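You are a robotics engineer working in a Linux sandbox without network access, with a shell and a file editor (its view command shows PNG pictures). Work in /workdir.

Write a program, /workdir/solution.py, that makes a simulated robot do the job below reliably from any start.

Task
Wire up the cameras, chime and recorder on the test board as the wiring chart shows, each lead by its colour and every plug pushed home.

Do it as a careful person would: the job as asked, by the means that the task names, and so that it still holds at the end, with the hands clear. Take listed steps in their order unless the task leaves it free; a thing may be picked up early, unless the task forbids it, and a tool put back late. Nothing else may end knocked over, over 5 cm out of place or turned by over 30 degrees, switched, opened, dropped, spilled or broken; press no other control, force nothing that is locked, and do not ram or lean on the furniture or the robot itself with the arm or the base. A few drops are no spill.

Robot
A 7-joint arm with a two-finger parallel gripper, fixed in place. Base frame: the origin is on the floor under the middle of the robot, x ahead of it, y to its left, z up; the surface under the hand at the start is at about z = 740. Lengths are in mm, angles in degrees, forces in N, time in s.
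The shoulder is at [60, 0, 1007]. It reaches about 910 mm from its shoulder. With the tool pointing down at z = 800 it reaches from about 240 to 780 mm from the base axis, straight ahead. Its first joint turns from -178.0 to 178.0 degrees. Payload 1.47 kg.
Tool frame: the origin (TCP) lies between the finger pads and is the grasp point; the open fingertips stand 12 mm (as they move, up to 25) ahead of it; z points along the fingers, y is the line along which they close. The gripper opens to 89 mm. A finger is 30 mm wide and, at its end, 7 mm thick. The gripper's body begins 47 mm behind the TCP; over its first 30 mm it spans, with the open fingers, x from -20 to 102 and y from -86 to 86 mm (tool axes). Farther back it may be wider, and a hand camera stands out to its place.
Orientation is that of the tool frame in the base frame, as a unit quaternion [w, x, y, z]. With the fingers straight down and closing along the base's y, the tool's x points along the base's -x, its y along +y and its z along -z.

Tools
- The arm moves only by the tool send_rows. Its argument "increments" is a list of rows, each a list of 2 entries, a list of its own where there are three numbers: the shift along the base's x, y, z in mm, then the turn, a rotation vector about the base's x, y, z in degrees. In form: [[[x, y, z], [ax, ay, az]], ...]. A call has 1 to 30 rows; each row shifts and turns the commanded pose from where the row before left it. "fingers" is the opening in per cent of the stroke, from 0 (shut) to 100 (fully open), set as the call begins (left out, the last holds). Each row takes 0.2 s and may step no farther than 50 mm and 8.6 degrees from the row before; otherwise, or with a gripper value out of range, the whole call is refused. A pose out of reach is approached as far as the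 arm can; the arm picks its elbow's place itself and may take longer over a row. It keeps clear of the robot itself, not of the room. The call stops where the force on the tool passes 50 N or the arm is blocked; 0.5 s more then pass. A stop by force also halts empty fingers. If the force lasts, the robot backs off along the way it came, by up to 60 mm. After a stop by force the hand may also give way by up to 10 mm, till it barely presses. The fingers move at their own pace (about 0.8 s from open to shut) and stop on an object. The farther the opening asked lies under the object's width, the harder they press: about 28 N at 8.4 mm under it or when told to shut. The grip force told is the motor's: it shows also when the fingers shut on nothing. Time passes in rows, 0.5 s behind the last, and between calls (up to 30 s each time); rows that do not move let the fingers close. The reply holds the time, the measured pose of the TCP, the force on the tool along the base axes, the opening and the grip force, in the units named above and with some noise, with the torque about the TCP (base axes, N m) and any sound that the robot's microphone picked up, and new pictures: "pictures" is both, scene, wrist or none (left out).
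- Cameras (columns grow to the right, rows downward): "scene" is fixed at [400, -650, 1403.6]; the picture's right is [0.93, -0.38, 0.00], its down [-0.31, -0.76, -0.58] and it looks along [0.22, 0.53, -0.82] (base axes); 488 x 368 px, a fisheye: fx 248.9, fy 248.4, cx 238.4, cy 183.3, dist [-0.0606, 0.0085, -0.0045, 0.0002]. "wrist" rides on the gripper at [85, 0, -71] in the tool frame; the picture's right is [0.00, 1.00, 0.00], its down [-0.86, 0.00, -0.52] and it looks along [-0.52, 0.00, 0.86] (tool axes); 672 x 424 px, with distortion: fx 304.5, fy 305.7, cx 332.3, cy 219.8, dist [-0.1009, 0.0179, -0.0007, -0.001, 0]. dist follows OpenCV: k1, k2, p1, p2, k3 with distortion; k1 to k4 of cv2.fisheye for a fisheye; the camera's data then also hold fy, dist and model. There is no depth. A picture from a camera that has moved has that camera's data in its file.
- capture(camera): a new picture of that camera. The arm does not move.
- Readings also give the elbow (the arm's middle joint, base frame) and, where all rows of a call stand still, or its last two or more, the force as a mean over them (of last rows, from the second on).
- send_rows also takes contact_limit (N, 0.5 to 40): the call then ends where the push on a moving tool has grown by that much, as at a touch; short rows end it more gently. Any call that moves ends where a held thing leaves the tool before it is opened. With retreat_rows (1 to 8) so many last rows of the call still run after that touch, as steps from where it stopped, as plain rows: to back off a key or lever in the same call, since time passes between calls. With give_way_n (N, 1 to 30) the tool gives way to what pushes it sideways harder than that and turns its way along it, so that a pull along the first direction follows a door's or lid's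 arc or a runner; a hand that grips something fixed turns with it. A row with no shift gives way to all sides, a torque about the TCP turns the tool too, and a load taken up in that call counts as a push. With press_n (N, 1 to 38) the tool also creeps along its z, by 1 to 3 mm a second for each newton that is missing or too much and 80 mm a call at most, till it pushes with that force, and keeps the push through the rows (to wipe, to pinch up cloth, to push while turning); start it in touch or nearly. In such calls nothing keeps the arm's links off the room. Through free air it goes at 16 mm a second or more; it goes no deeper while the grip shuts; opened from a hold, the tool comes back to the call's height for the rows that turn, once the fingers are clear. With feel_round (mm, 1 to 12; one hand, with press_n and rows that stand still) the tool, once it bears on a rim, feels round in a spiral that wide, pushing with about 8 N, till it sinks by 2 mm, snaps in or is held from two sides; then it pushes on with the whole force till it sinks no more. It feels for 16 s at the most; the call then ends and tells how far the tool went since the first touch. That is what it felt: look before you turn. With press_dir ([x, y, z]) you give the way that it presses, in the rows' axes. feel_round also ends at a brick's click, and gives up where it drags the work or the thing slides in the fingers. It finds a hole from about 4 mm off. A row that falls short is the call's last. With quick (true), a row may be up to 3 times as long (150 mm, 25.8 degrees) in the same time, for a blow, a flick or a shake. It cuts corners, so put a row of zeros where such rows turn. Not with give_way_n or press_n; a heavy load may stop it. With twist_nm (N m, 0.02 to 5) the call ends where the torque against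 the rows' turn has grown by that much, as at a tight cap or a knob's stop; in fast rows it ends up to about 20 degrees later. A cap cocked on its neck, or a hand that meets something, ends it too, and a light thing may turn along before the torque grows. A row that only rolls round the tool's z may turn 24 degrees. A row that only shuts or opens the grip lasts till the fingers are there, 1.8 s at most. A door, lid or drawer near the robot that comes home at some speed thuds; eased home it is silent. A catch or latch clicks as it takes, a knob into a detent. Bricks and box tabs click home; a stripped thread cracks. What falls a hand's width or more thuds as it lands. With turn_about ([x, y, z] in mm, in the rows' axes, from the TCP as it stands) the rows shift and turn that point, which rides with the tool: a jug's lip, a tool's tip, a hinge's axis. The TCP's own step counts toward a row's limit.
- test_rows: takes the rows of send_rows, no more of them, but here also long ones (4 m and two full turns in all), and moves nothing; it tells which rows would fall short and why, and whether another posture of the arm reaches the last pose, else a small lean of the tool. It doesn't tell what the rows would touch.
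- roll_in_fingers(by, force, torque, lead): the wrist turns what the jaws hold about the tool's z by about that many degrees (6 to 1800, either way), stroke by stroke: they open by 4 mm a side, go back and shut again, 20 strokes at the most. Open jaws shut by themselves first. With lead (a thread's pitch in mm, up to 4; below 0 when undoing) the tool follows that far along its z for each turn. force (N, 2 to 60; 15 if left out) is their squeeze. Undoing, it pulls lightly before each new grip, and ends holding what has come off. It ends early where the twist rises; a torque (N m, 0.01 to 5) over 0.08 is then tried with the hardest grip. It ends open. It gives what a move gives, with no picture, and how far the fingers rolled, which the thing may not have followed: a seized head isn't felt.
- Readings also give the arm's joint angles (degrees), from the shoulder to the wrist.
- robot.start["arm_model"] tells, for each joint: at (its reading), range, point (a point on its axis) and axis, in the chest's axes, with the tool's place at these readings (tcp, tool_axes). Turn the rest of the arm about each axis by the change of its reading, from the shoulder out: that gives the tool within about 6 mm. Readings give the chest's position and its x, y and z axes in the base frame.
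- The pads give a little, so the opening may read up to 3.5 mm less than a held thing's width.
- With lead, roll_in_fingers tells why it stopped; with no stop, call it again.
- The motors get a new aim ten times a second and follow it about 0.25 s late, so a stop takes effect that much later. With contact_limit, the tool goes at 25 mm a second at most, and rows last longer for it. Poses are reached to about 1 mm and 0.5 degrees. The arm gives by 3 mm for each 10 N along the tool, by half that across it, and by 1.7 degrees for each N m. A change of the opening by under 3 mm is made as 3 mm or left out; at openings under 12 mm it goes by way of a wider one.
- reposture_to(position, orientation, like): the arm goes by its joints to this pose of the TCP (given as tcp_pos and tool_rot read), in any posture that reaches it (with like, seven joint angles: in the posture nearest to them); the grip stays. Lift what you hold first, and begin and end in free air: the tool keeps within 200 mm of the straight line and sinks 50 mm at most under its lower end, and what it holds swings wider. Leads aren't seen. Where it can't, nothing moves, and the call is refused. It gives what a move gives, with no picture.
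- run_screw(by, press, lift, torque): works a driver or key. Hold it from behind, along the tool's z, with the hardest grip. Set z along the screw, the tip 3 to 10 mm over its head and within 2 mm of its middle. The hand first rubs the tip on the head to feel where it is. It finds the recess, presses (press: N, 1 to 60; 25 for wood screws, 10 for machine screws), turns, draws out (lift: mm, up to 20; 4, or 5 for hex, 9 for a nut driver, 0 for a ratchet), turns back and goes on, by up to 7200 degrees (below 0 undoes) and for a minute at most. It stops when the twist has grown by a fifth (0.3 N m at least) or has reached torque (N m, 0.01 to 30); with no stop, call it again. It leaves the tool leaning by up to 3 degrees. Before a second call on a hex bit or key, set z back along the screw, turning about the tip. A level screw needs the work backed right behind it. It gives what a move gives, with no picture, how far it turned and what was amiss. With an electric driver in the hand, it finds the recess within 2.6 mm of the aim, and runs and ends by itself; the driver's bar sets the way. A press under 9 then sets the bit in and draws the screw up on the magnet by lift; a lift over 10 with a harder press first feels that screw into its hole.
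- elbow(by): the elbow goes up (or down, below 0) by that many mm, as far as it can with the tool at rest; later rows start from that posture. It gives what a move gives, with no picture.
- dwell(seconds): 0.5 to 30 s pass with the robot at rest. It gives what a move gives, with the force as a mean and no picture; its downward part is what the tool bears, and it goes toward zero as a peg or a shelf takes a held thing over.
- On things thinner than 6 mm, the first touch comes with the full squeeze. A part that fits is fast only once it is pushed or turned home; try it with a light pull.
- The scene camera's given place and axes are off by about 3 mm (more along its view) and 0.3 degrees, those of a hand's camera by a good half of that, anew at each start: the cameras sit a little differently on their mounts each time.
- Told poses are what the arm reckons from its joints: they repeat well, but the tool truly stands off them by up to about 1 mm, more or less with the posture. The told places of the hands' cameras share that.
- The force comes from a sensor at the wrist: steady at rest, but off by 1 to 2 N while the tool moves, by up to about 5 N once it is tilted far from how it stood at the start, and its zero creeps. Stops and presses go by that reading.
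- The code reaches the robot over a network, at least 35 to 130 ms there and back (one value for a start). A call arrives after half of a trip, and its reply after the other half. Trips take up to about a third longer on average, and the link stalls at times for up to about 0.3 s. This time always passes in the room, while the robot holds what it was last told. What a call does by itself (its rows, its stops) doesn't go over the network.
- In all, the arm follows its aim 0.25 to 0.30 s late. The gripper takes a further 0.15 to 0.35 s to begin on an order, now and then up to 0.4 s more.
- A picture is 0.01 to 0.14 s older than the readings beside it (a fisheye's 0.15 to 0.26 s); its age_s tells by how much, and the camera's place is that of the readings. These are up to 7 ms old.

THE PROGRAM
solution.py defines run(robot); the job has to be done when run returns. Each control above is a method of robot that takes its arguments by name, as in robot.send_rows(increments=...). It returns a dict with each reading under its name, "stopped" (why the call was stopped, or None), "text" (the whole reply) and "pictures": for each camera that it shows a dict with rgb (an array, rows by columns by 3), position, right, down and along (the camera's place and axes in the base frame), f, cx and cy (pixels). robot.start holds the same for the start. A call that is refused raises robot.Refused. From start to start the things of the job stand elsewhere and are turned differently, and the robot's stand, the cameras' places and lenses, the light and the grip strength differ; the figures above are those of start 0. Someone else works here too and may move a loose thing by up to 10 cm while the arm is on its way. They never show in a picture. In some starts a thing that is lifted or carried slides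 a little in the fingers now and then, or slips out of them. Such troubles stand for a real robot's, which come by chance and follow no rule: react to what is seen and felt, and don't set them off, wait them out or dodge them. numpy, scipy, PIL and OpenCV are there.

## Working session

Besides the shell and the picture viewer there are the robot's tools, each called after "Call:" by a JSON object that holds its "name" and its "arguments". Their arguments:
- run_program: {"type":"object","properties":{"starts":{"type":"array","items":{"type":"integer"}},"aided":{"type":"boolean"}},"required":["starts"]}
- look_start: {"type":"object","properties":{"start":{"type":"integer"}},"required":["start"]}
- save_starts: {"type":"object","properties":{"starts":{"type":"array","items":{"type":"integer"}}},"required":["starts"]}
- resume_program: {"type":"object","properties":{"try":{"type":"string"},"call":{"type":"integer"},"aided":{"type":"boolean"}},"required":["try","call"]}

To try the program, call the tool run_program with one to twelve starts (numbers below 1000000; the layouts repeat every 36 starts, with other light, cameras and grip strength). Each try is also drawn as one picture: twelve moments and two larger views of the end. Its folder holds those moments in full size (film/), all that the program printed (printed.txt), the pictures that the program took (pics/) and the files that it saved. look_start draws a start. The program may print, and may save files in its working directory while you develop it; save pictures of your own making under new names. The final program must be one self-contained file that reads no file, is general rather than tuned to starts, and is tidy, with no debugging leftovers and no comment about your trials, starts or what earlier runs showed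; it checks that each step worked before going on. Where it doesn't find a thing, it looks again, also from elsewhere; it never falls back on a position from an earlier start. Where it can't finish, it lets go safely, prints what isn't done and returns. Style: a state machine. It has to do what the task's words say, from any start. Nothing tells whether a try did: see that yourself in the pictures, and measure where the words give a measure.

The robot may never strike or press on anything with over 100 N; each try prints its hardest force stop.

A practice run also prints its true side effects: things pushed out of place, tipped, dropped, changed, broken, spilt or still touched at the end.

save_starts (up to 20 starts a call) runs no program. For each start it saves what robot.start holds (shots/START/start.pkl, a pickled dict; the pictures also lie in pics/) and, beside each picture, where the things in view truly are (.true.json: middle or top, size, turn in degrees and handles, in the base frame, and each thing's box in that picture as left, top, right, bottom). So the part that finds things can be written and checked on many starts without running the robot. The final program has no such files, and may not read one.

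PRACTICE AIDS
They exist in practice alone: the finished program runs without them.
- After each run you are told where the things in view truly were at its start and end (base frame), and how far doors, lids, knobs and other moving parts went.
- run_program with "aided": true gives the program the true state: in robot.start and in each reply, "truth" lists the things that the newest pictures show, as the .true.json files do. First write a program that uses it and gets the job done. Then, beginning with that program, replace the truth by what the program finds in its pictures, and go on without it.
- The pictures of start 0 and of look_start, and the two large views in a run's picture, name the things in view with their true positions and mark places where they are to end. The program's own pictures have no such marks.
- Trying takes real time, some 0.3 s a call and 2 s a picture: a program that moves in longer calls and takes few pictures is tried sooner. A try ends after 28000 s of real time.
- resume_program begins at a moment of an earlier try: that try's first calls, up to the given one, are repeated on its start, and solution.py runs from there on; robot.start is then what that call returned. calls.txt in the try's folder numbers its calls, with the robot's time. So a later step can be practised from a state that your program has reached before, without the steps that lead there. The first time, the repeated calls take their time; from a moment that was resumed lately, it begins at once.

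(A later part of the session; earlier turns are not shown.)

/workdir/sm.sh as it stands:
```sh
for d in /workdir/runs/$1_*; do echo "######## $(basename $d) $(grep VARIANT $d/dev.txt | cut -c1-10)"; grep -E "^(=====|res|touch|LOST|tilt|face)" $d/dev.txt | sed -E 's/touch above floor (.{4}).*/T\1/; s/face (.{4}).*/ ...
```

```bash
cd /workdir; sh sm.sh 013
```

```text
######## 013_start1 VARIANT 1 
face14.7|face6.74|face1.71|
 red usb  C|tilt 3|T0.27|feel sh -1.5 SNAP off [-0.1 0.5] dt -1.6|
 red round  DC|tilt 3|T0.07|feel sh -0.8 SNAP off [ 0.1 -0.4] dt -1.1|
 black usb  B|tilt 3|T0.09|feel sh 1.1 SNAP off [-0. 1.2] dt -1.8|
 black small peephole |tilt 5|T0.13|feel sh -0.5 SNAP off [-0. 0.6] dt -1.6|
 white usb  A|tilt 3|T0.09|feel sh 0.5 SNAP off [0. 0.9] dt -1.7|
 white small chime|tilt 5|T0.04|feel sh -0.4 SNAP off [-0. 0.5] dt -1.3|
 yellow turret |tilt 12|T0.13|feel sh -0.2 SNAP off [0.2 0.5] dt -1.7|
 yellow  CAM B|tilt 3|T0.13|feel sh 0.1 SNAP off [0.1 0.6] dt -1.1|
 blue bullet |tilt 12|T0.20|feel sh -1.4 SNAP off [0.1 0.2] dt -1.3|
 blue  CAM A|tilt 3|T3.41|feel sh 0.4 off [-0.1 -1.4] dt -1.9|feel sh -1.0 SNAP off [ 1.2 -1.7] dt 1.1|
BA [470.83 497.69 747.73] -44.98670724441537 [-0.94 -1.    1.32  0.04 -0.03 -0.27] [0.05 0.02 0.03] [0.2  0.51 0.53]
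######## 013_start10 VARIANT 0 

######## 013_start16 VARIANT 0 
face16.0|face13.1|face0.61|
 red usb  C|tilt 3|T1.20|plain sh -0.4 SNAP off [0.6 0.4] dt -0.4|
 red round  DC|tilt 3|T1.40|plain sh -2.0 SNAP off [ 0.9 -0.9] dt -0.7|
 black usb  B|tilt 3|T1.01|plain sh -2.2 SNAP off [0.8 1. ] dt -0.7|
 black small peephole |tilt 17|T1.66|plain sh 4.0 off [-0.3 -2.8] dt -1.1|feel sh 3.4 off [13.9 -5.5] dt 0.3|feel sh 3.2 off [10.1 2.7] dt 0.3|
 white usb  A|tilt 3|T1.20|plain sh -0.7 SNAP off [0.5 0.3] dt -0.6|
 white small chime|tilt 5|T1.56|plain sh 4.5 off [-0. -0.5] dt -0.7|feel sh -1.6 SNAP off [ 1. -0.2] dt -1.3|
 yellow turret |tilt 12|T1.57|plain sh -0.8 SNAP off [ 0.6 -0.9] dt -0.5|
 yellow  CAM B|tilt 3|T1.71|plain sh -0.3 SNAP off [ 0.4 -0.7] dt -0.7|
 blue bullet |tilt 12|T2.20|plain sh -2.9 SNAP off [ 1.2 -1.2] dt -0.8|
 blue  CAM A|tilt 3|T5.11|plain sh 3.1 off [ 0.4 -2.7] dt -1.3|feel sh 3.4 off [ 0.3 -2.5] dt -1.5|feel sh 3.7 off [ 0.4 -3.1] dt -1.4|
BA [498.01 539.96 745.57] -45.03407362795895 [ 0.4   2.46 -0.41 -0.01 -0.25 -0.08] [-0.21  0.01  0.07] [0.32 0.79 1.3 ]
######## 013_start20 VARIANT 0 
face10.8|face8.97|face0.81|
 red usb  C|tilt 3|T0.18|plain sh -0.7 SNAP off [0.6 0.1] dt -0.5|
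 red round  DC|tilt 3|T0.07|plain sh -1.7 SNAP off [ 0.4 -0.7] dt -0.6|
 black usb  B|tilt 3|T-0.1|plain sh -0.6 SNAP off [0.5 0.3] dt -0.3|
 black small peephole |tilt 5|T0.04|plain sh 6.8 off [-0.3 -0.2] dt -0.8|feel sh 0.3 SNAP off [ 0.1 -0.2] dt -0.9|
 white usb  A|tilt 3|T-0.4|plain sh 0.4 SNAP off [ 0.4 -0.1] dt -0.6|
 white small chime|tilt 5|T-0.0|plain sh 0.1 SNAP off [0.2 0.3] dt -0.7|
 yellow turret |tilt 12|T0.08|plain sh 0.1 SNAP off [0.2 0. ] dt 0.0|
 yellow  CAM B|tilt 3|T0.01|plain sh -0.2 SNAP off [ 0.6 -0.1] dt -0.4|
 blue bullet |tilt 12|T0.49|plain sh -1.4 SNAP off [0.6 0.6] dt -0.5|
 blue  CAM A|tilt 3|T3.60|plain sh 3.7 off [ 0.5 -1.9] dt -0.8|feel sh 4.1 off [ 0.6 -2.4] dt -0.8|feel sh 2.7 off [-0.1 -1.4] dt -2.1|
BA [499.75 328.03 748.1 ] -44.99389703765602 [-0.26  0.67 -4.07  0.05  0.23  0.06] [-0.02  0.02  0.03] [0.14 0.41 0.73]
######## 013_start3 VARIANT 2 
face6.52|face3.71|face0.59|
 red usb  C|tilt 3|T-0.2|enter sh 5.4 off [-0.1 0.2] dt 0.2|comp sh -0.9 SNAP off [-0.1 0. ] dt -0.3|
 red round  DC|tilt 3|T-0.1|enter sh 7.5 off [-0.2 0.4] dt -0.0|comp sh -2.6 SNAP off [-0.4 -0.7] dt -0.0|
 black usb  B|tilt 3|T-0.1|enter sh 6.4 off [-0.5 -0. ] dt 0.0|comp sh 0.2 SNAP off [-0.4 -0.3] dt 0.6|
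 black small peephole |tilt 5|T0.13|enter sh 7.3 off [-0.4 0.5] dt -0.3|comp sh -0.7 SNAP off [-0.7 0.2] dt 0.7|
 white usb  A|tilt 3|T-0.1|enter sh 8.7 off [-0.2 -0.1] dt 0.1|comp sh -0.9 SNAP off [-0.9 0.3] dt -0.0|
 white small chime|tilt 5|T-0.0|enter sh 7.0 off [-0.3 -0.1] dt -0.0|comp sh 0.1 SNAP off [-0.7 -0.1] dt -0.4|
 yellow turret |tilt 12|T-0.4|enter sh 6.8 off [-0.1 -0.3] dt 0.2|comp sh -1.1 SNAP off [-0.1 -0.3] dt 0.7|
 yellow  CAM B|tilt 3|T-0.4|enter sh 9.4 off [-0.2 -0.1] dt -0.1|comp sh -0.6 SNAP off [-0.2 0. ] dt -0.3|
 blue bullet |tilt 12|T-0.0|enter sh 8.8 off [ 0.1 -0.4] dt -0.4|comp sh 1.5 off [ 0.1 -0.8] dt 0.7|feel sh 1.6 off [-1. -0.3] dt 2.2|feel sh -2.9 SNAP off [-0.7 1.1] dt -1.5|
 blue  CAM A|tilt 3|T3.13|enter sh 9.8 off [-0.2 -1.7] dt -0.0|comp sh 3.3 off [-0.8 -2. ] dt -0.8|feel sh 2.7 off [-1. -1.7] dt -0.8|feel sh 2.4 off [-0.8 -1.4] dt -0.8|
BA [544.33 424.58 748.88] -45.06868164033372 [ 1.52 -0.33 -2.16 -0.07  0.03 -0.02] [ 0.01 -0.06 -0.09] [0.17 0.52 0.53]
######## 013_start32 VARIANT 1 
face7.42|face0.25|face-0.1|
 red usb  C|tilt 3|T-0.1|feel sh -0.6 SNAP off [0.1 0.7] dt -1.7|
 red round  DC|tilt 3|T-0.1|feel sh 0.5 SNAP off [0.3 0.4] dt -1.4|
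 black usb  B|tilt 3|T0.29|feel sh 2.3 SNAP off [0.3 1.3] dt -1.8|
 black small peephole |tilt 13|T0.22|feel sh -2.0 off [ 1.6 14.8] dt -2.3|feel sh -2.9 off [ 0.7 -7.1] dt -0.8|
 white usb  A|tilt 3|T0.30|feel sh -0.2 SNAP off [0.5 0.7] dt -1.6|
 white small chime|tilt 5|T0.03|feel sh 0.6 SNAP off [0.1 0.5] dt -1.4|
 yellow turret |tilt 12|T-0.0|feel sh -5.5 SNAP off [1.2 0.4] dt -1.2|
 yellow  CAM B|tilt 3|T-0.1|feel sh -3.1 SNAP off [0.7 0.7] dt -1.1|
 blue bullet |tilt 12|T-0.0|feel sh -6.8 SNAP off [1.3 0.4] dt -1.5|
 blue  CAM A|tilt 3|T2.90|feel sh -4.0 SNAP off [0.9 0.9] dt -1.7|
BA [423.53 542.21 748.88] -45.62862357945804 [ 0.96  1.54 -1.88 -0.07 -0.07 -0.37] [ 0.12 -0.11  0.16] [0.36 0.76 0.82]
######## 013_start38 VARIANT 2 
face8.25|face14.2|face-0.0|
 red usb  C|tilt 3|T-0.1|enter sh 8.2 off [0.3 0.4] dt -0.4|comp sh 0.4 SNAP off [0.3 0.2] dt -0.5|
 red round  DC|tilt 3|T-0.1|enter sh 8.3 off [ 0.3 -0. ] dt 0.1|comp sh -1.5 SNAP off [ 0.4 -0.7] dt 0.1|
 black usb  B|tilt 3|T-0.1|enter sh 7.4 off [ 0.2 -0. ] dt 0.1|comp sh -1.1 SNAP off [ 0.3 -0.1] dt 0.7|
 black small peephole |tilt 13|T-0.2|enter sh 7.2 off [ 0.2 -0.1] dt 0.0|comp sh 5.0 off [-0. -0.3] dt 0.2|feel sh -1.2 SNAP off [0.7 0.9] dt -0.9|
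 white usb  A|tilt 3|T-0.2|enter sh 7.0 off [0.6 0.5] dt -0.4|comp sh -0.6 SNAP off [0.3 0.3] dt -0.4|
 white small chime|tilt 5|T-0.3|enter sh 7.4 off [-0.2 -0.2] dt 0.1|comp sh -0.1 SNAP off [ 0.5 -0.1] dt -0.5|
 yellow turret |tilt 12|T-0.4|enter sh 7.6 off [0.8 0.1] dt 0.1|comp sh -0.9 SNAP off [ 0.7 -0.3] dt 0.6|
 yellow  CAM B|tilt 3|T-0.3|enter sh 10.3 off [0.7 0.2] dt 0.0|comp sh -1.1 SNAP off [ 0.8 -0.1] dt 0.1|
 blue bullet |tilt 12|T-0.3|enter sh 9.4 off [ 0.4 -0.6] dt -0.0|comp sh 2.6 off [ 0.1 -0.6] dt -0.4|feel sh -1.7 SNAP off [-0.1 -0.1] dt -1.8|
 blue  CAM A|tilt 3|T2.60|enter sh 9.9 off [0.1 0.3] dt 0.2|comp sh -1.5 SNAP off [0.1 0.3] dt 0.0|
BA [510.17 529.69 748.65] -44.96215033368861 [-0.85  0.81  2.54 -0.1   0.02 -0.06] [ 0.32  0.07 -0.16] [0.5  1.38 1.5 ]
######## 013_start4 VARIANT 1 
face31.4|face4.65|face4.66|
 red usb  C|tilt 3|T-0.2|feel sh -0.3 SNAP off [0. 0.9] dt -1.8|
 red round  DC|tilt 3|T0.08|feel sh 3.9 off [ 0.3 -0.1] dt -0.8|feel sh -1.1 SNAP off [-0.1 -1.3] dt 0.6|
 black usb  B|tilt 3|T-0.3|feel sh -0.6 SNAP off [-0.1 0.8] dt -1.6|
 black small peephole |tilt 5|T0.04|feel sh -0.9 SNAP off [-0.1 0.4] dt -1.6|
 white usb  A|tilt 3|T-0.1|feel sh -1.0 SNAP off [0.1 0.5] dt -1.4|
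 white small chime|tilt 5|T-0.2|feel sh 1.9 off [-0.3 -0.1] dt -0.4|feel sh -1.5 SNAP off [0.1 0.5] dt -1.5|
 yellow turret |tilt 12|T-0.1|feel sh 1.1 SNAP off [-0. 0.2] dt -1.4|
 yellow  CAM B|tilt 3|T-0.1|feel sh 0.3 SNAP off [0.3 0.2] dt -1.1|
 blue bullet |tilt 20|T-0.2|feel sh 1.0 SNAP off [-0.6 0.3] dt -1.5|
 blue  CAM A|tilt 3|T2.93|feel sh -1.8 SNAP off [-0.5 -0.2] dt -2.1|
BA [611.5  426.95 747.97] -44.95528785939383 [ 1.57 -0.09 -4.6   0.09  0.28  0.11] [ 0.02 -0.05  0.  ] [0.17 0.44 0.52]
######## 013_start7 VARIANT 2 
face22.8|face6.16|face3.62|
 red usb  C|tilt 3|T-0.0|enter sh 8.5 off [0.3 0.3] dt 0.1|comp sh -0.3 SNAP off [0.3 0.3] dt 0.0|
 red round  DC|tilt 3|T0.24|enter sh 8.7 off [0.6 0. ] dt -0.3|comp sh -1.6 SNAP off [ 0.6 -1.1] dt -0.0|
 black usb  B|tilt 3|T-0.0|enter sh 7.5 off [0.4 0.2] dt 0.0|comp sh 0.0 SNAP off [0.8 0.1] dt -0.1|
 black small peephole |tilt 5|T0.15|enter sh 6.0 off [-0.5 -0.2] dt -0.2|comp sh 1.7 SNAP off [ 0.6 -0.5] dt 0.9|
 white usb  A|tilt 3|T0.02|enter sh 9.1 off [-0.4 0. ] dt -0.0|comp sh -1.5 SNAP off [0.7 0.1] dt -0.1|
 white small chime|tilt 5|T-0.1|enter sh 7.4 off [ 0.1 -0.3] dt 0.2|comp sh -0.4 SNAP off [ 0.6 -0.3] dt -0.0|
 yellow turret |tilt 12|T-0.0|enter sh 6.6 off [ 0.4 -0.1] dt 0.2|comp sh -0.8 SNAP off [0.7 0.1] dt 0.2|
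 yellow  CAM B|tilt 3|T0.03|enter sh 10.7 off [ 0.2 -0.8] dt 0.1|comp sh -1.1 SNAP off [ 0.7 -0.4] dt 0.6|
 blue bullet |tilt 12|T0.03|enter sh 9.4 off [0. 0.2] dt -0.0|comp sh -2.3 SNAP off [ 0.5 -0.3] dt 1.0|
 blue  CAM A|tilt 3|T3.24|enter sh 9.5 off [ 1.1 -0. ] dt -0.2|comp sh -1.6 SNAP off [0.5 0.1] dt -0.2|
BA [466.74 361.28 748.03] -44.91175149975659 [-1.06 -0.29  0.14  0.05  0.12 -0.19] [-0.    0.05  0.07] [0.35 0.87 1.66]
```

```bash
cd /workdir && ls && ls src runs
```

```text
__pycache__
boards.pkl
build.sh
dv.py
exp.py
kin.py
lib.py
mk.py
mont.py
pics
pl.sh
runs
shots
sm.sh
solution.py
src
start0
t1.py
t10.py
t11.py
t12.py
t13.py
t2.py
t3.py
t4.py
t5.py
t6.py
t7.py
t8.py
t9.py
tmp
runs:
002_start1
004_start0
005_start0
006_start0
007_start0
008_start0
009_start0
009_start36
010_start2
011_start2
012_start10
012_start13
012_start16
012_start6
013_start1
013_start10
013_start16
013_start20
013_start3
013_start32
013_start38
013_start4
013_start7

src:
a_head.py
b_view.py
c_board.py
dev.py
f_arm.py
g_aided.py
x1.py
```

```bash
cd /workdir && cat src/a_head.py src/b_view.py src/c_board.py
```

```text
"""Wire up the test board: five coloured leads, ten plugs, as the wiring chart shows.

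Board frame (mm): origin on the board's top, under the line of the sockets; u runs along that
line to the right, v into the sockets, z up.  The hand's attitude is given as a heading (where
the tool's x, and so a held plug's tip, points; 90 = into the sockets), a tilt and a roll.
"""
from collections import namedtuple
from enum import Enum, auto

import cv2
import numpy as np
from scipy.optimize import least_squares, minimize
from scipy.spatial.transform import Rotation

# ---------------------------------------------------------------- the parts

Kind = namedtuple("Kind", "name width height nose body boot nose_width")
USB = Kind("USB", 16.0, 9.0, 9.0, 26.0, 8.0, 12.0)
SMALL = Kind("small USB", 13.0, 8.0, 6.5, 24.0, 8.0, 8.0)
ROUND = Kind("round", 11.0, 11.0, 9.5, 26.5, 8.0, 5.5)
NETWORK = Kind("network", 14.0, 12.0, 13.0, 24.0, 8.0, 11.5)

Socket = namedtuple("Socket", "name u kind hole")
SOCKETS = (
    Socket("peephole camera", -308.8, SMALL, (9.5, 4.0)),
    Socket("chime", -203.8, SMALL, (9.5, 4.0)),
    Socket("charger A", -103.8, USB, (13.0, 5.6)),
    Socket("charger B", -66.8, USB, (13.0, 5.6)),
    Socket("charger C", -29.9, USB, (13.0, 5.6)),
    Socket("recorder DC", 51.0, ROUND, (6.5, 6.5)),
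    Socket("recorder CAM A", 99.0, NETWORK, (12.6, 9.0)),
    Socket("recorder CAM B", 143.05, NETWORK, (12.6, 9.0)),
    Socket("turret camera", 233.0, NETWORK, (12.6, 9.0)),
    Socket("bullet camera", 323.1, NETWORK, (12.6, 9.0)),
)
SOCKET_Z = 38.05
BOARD_Z = 748.0                          # rough height of the board's top in the base frame
BOX_Z = 62.0                             # top of the charger and the recorder
CHARGER = (-127.5, -6.0, 0.0, 80.0)      # u from, u to, v from, v to
RECORDER = (27.5, 167.0, 0.0, 80.0)

FINGERTIP = 25.0                         # from the TCP to the edge of the nearly shut fingers
PAD = 15.0                               # half a finger's width
TILT = 12.0                              # lifts the hand camera over the devices
CAMERA = np.array([85.0, 0.0, -71.0 - FINGERTIP])   # from the fingertips, tool axes
UP = np.array([0.0, 0.0, 1.0])
STILL = (np.zeros(3), np.zeros(3))


def about_z(degrees):
    return Rotation.from_euler("z", degrees, degrees=True).as_matrix()


def way(heading):
    return about_z(heading)[:, 0]


def attitude(heading, tilt, roll=0.0):
    """The tool's axes: fingers down, tipped toward the heading by tilt, rolled about it."""
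    lean = Rotation.from_euler("ZXY", [heading, roll, -tilt], degrees=True).as_matrix()
    return lean @ np.diag([1.0, -1.0, -1.0])


def nearest_turn(angle, reference):
    return reference + (angle - reference + 180.0) % 360.0 - 180.0


def peak(scores):
    """The highest score, its (column, row) to a fraction of a cell, and whether it is inside."""
    _, top, _, (i, j) = cv2.minMaxLoc(scores)
    if not (0 < i < scores.shape[1] - 1 and 0 < j < scores.shape[0] - 1):
        return top, np.array([i, j], float), False
    offsets = [(a - c) / (2 * min(a - 2 * b + c, -1e-9))
               for a, b, c in (scores[j, i - 1:i + 2], scores[j - 1:j + 2, i])]
    return top, np.array([i, j]) + offsets, True


# ---------------------------------------------------------------- pictures

class View:
    """A picture of the hand camera, with the camera's place in the base frame."""

    def __init__(self, picture):
        self.rgb = np.asarray(picture["rgb"])[..., :3].astype(np.float32)
        self.told_place = np.array(picture["position"], float)
        self.told_axes = np.array([picture["right"], picture["down"], picture["along"]], float).T
        self.lens = (picture["f"], picture["fy"], picture["cx"], picture["cy"], *picture["dist"][:4])
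        self.correct(np.zeros(6))

    def correct(self, mount):
        """Allow for how the camera sits on its mount: a shift and a turn in its own axes."""
        self.place = self.told_place + self.told_axes @ mount[:3]
        self.axes = self.told_axes @ Rotation.from_rotvec(mount[3:], degrees=True).as_matrix()

    def project(self, points):
        fx, fy, cx, cy, k1, k2, p1, p2 = self.lens
        q = (points - self.place) @ self.axes
        depth = np.maximum(q[..., 2], 1.0)
        x, y = q[..., 0] / depth, q[..., 1] / depth
        r2 = np.minimum(x * x + y * y, 4.0)
        gain = 1 + k1 * r2 + k2 * r2 * r2
        return np.stack([fx * (x * gain + 2 * p1 * x * y + p2 * (r2 + 2 * x * x)) + cx,
                         fy * (y * gain + p1 * (r2 + 2 * y * y) + 2 * p2 * x * y) + cy], -1)

    def sample(self, points):
        """The colours at a grid of points, and which of the points are in the picture."""
        pixels = self.project(points).astype(np.float32)
        rows, columns = self.rgb.shape[:2]
        seen = ((pixels >= 0) & (pixels <= [columns - 1, rows - 1])).all(-1)
        colours = cv2.remap(self.rgb, pixels, None, cv2.INTER_CUBIC, borderMode=cv2.BORDER_REPLICATE)
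        return np.clip(colours, 0, 255), seen

    def aim(self, z):
        """Where the middle of the picture meets a level plane."""
        return self.place + self.axes[:, 2] * (z - self.place[2]) / self.axes[2, 2]


def grid(middle, across, down, half_across, half_down, step):
    """Points of a plane about its middle, as rows and columns."""
    n, m = int(round(half_across / step)), int(round(half_down / step))
    a, b = np.meshgrid(np.arange(-n, n + 1) * step, np.arange(-m, m + 1) * step)
    return middle + a[..., None] * across + b[..., None] * down


def disc(size):
    return cv2.getStructuringElement(cv2.MORPH_ELLIPSE, (size, size))


def blueness(colours):
    return np.log((colours[..., 2] + 10) / (colours[..., 0] + 10))


# ---------------------------------------------------------------- the board

class Board:
    """Where the board and its sockets are, and how the hand camera sits, from all sightings."""

    def __init__(self, origin, yaw):
        self.origin, self.yaw = np.array(origin, float), float(yaw)
        self.mount = np.zeros(6)
        self.felt = []                       # points of the board's top that the fingers touched
        self.forget()

    def forget(self):
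        self.sightings = []
        self.offsets = np.zeros((len(SOCKETS), 3))

    @property
    def axes(self):
        return about_z(self.yaw)

    def to_base(self, points):
        return self.origin + np.asarray(points, float) @ self.axes.T

    def from_base(self, points):
        return (np.asarray(points, float) - self.origin) @ self.axes

    def socket(self, index):
        return self.offsets[index] + [SOCKETS[index].u, 0.0, SOCKET_Z]

    def floor(self, u):
        """The height of the board's top as the fingers felt it."""
        if not self.felt:
            return 0.0
        points = np.array(sorted(self.from_base(self.felt).tolist()))
        return np.interp(u, points[:, 0], points[:, 2])

    def find_hole(self, view, index, reach):
        """The middle of a socket's hole, within reach mm of where it should be, or None."""
        step, rim = 0.25, 2.5
        width, height = SOCKETS[index].hole
        middle = self.to_base(self.socket(index))
        across, inward, up = self.axes.T
        ray = middle - view.place
        if ray @ inward < 0.35 * np.linalg.norm(ray) or np.linalg.norm(ray) > 330:
            return None
        plan = grid(np.zeros(2), np.array([1, 0]), np.array([0, 1]), width / 2 + rim, height / 2 + rim, step)
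        if not view.sample(middle + plan[..., :1] * across + plan[..., 1:] * up)[1].all():
            return None
        if SOCKETS[index].kind is ROUND:
            outside = np.linalg.norm(plan, axis=-1) - width / 2
        else:
            outside = (np.abs(plan) - [width / 2, height / 2]).max(-1)
        face, _ = view.sample(grid(middle, across, up, width / 2 + rim + reach, height / 2 + rim + reach, step))
        scores = cv2.matchTemplate(face.mean(-1), np.tanh(outside / 0.7).astype(np.float32), cv2.TM_CCOEFF_NORMED)
        score, cell, inside = peak(scores)
        if score < 0.83 or not inside:
            return None
        du, dz = (cell - (np.array(scores.shape[::-1]) - 1) / 2) * step
        return middle + du * across + dz * up

    def sight(self, view, reach):
        """The holes that a picture shows, as (picture, socket, pixel)."""
        view.correct(self.mount)
        holes = ((index, self.find_hole(view, index, reach)) for index in range(len(SOCKETS)))
        return [(view, index, view.project(hole)) for index, hole in holes if hole is not None]

    def adjust(self):
        """Fit the board's pose, the sockets and the camera's mount to the sightings."""
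        views = list(dict.fromkeys(view for view, _, _ in self.sightings))
        groups = [[(index, pixel) for seen, index, pixel in self.sightings if seen is view] for view in views]

        heights = np.array([point[2] for point in self.felt])

        def take(x):
            self.origin, self.yaw, self.mount, self.offsets = x[:3], x[3], x[4:10], x[10:].reshape(-1, 3)

        def misses(x):
            take(x)
            holes = self.to_base([self.socket(index) for index in range(len(SOCKETS))])
            found = []
            for view, group in zip(views, groups):
                view.correct(self.mount)
                found.append(view.project(holes[[index for index, _ in group]]) - [pixel for _, pixel in group])
            return np.concatenate(found)

        def costs(x):
            return np.concatenate([misses(x).ravel() / 0.4, (x[2] - heights) / 0.2,
                                   x[4:7] / [1.5, 1.5, 3.0], x[7:10] / 0.2, x[10:] / 0.35])

        x = np.concatenate([self.origin, [self.yaw], self.mount, self.offsets.ravel()])
        x = least_squares(costs, x, loss="soft_l1", f_scale=2.0, x_scale="jac", max_nfev=30).x
        return np.linalg.norm(misses(x), axis=1)


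def find_recorder(view):
    """The middle and the long side's yaw of the widest pale blue patch, and how blue it is."""
    step = 2.5
    points = grid(view.aim(BOARD_Z + BOX_Z), np.array([1, 0, 0]), np.array([0, 1, 0]), 600, 600, step)
    colours, seen = view.sample(points)
    colours = cv2.GaussianBlur(colours, (0, 0), 1.0)
    blue = blueness(colours)
    blue[~seen | (colours.max(-1) < 50) | (blue > 0.75)] = -1
    _, top, _, (i, j) = cv2.minMaxLoc(cv2.blur(cv2.erode(blue, disc(13)), (3, 3)))
    alike = (blue > top - 0.12).astype(np.uint8)
    _, labels = cv2.connectedComponents(cv2.morphologyEx(alike, cv2.MORPH_OPEN, disc(9)))
    patch = points[labels == labels[j, i]] if labels[j, i] else points[j, i][None]
    middle, (a, b), angle = cv2.minAreaRect(patch[:, :2].astype(np.float32))
    return np.array([*middle, BOARD_Z + BOX_Z]), angle if a > b else angle + 90, top


def find_board(view):
    """The board, by the outlines of the recorder's and the charger's tops, or None."""
    middle, yaw, _ = find_recorder(view)
    rim, outward = [], []
    for u0, u1, v0, v1 in (RECORDER, CHARGER):
        corners = np.array([[u0, v0], [u1, v0], [u1, v1], [u0, v1], [u0, v0]])
        for a, b in zip(corners, corners[1:]):
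            rim.append(np.linspace(a, b, 22)[1:-1])
            outward.append([np.array([b[1] - a[1], a[0] - b[0]]) / np.linalg.norm(b - a)])
    rim, outward = np.array(rim), np.array(outward)

    def steps(pose, gap):
        """How much the colour changes across each of the eight edges."""
        sides = []
        for shift in (-gap, gap):
            flat = (rim + shift * outward) @ about_z(pose[2])[:2, :2].T + pose[:2]
            sides.append(np.log(view.sample(np.dstack([flat, np.full(flat.shape[:2], middle[2])]))[0] + 10))
        return np.minimum(np.linalg.norm(sides[0] - sides[1], axis=-1), 0.6).mean(1)

    yaw = nearest_turn(2 * yaw, 2 * (np.degrees(np.arctan2(middle[1], middle[0])) - 90)) / 2   # faces the robot
    own = [(RECORDER[0] + RECORDER[1]) / 2, (RECORDER[2] + RECORDER[3]) / 2, 0]
    pose = np.array([*(middle - about_z(yaw) @ own)[:2], yaw])
    for gap in (10.0, 4.0, 2.0):
        simplex = pose + np.vstack([np.zeros(3), np.diag([gap, gap, gap / 3])])
        pose = minimize(lambda p: -steps(p, gap).sum(), pose, method="Nelder-Mead",
                        options={"initial_simplex": simplex, "xatol": 0.1, "fatol": 1e-3}).x
    if np.sort(steps(pose, 3.0))[2:].mean() < 0.15:
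        return None
    return Board([pose[0], pose[1], BOARD_Z], pose[2])
```

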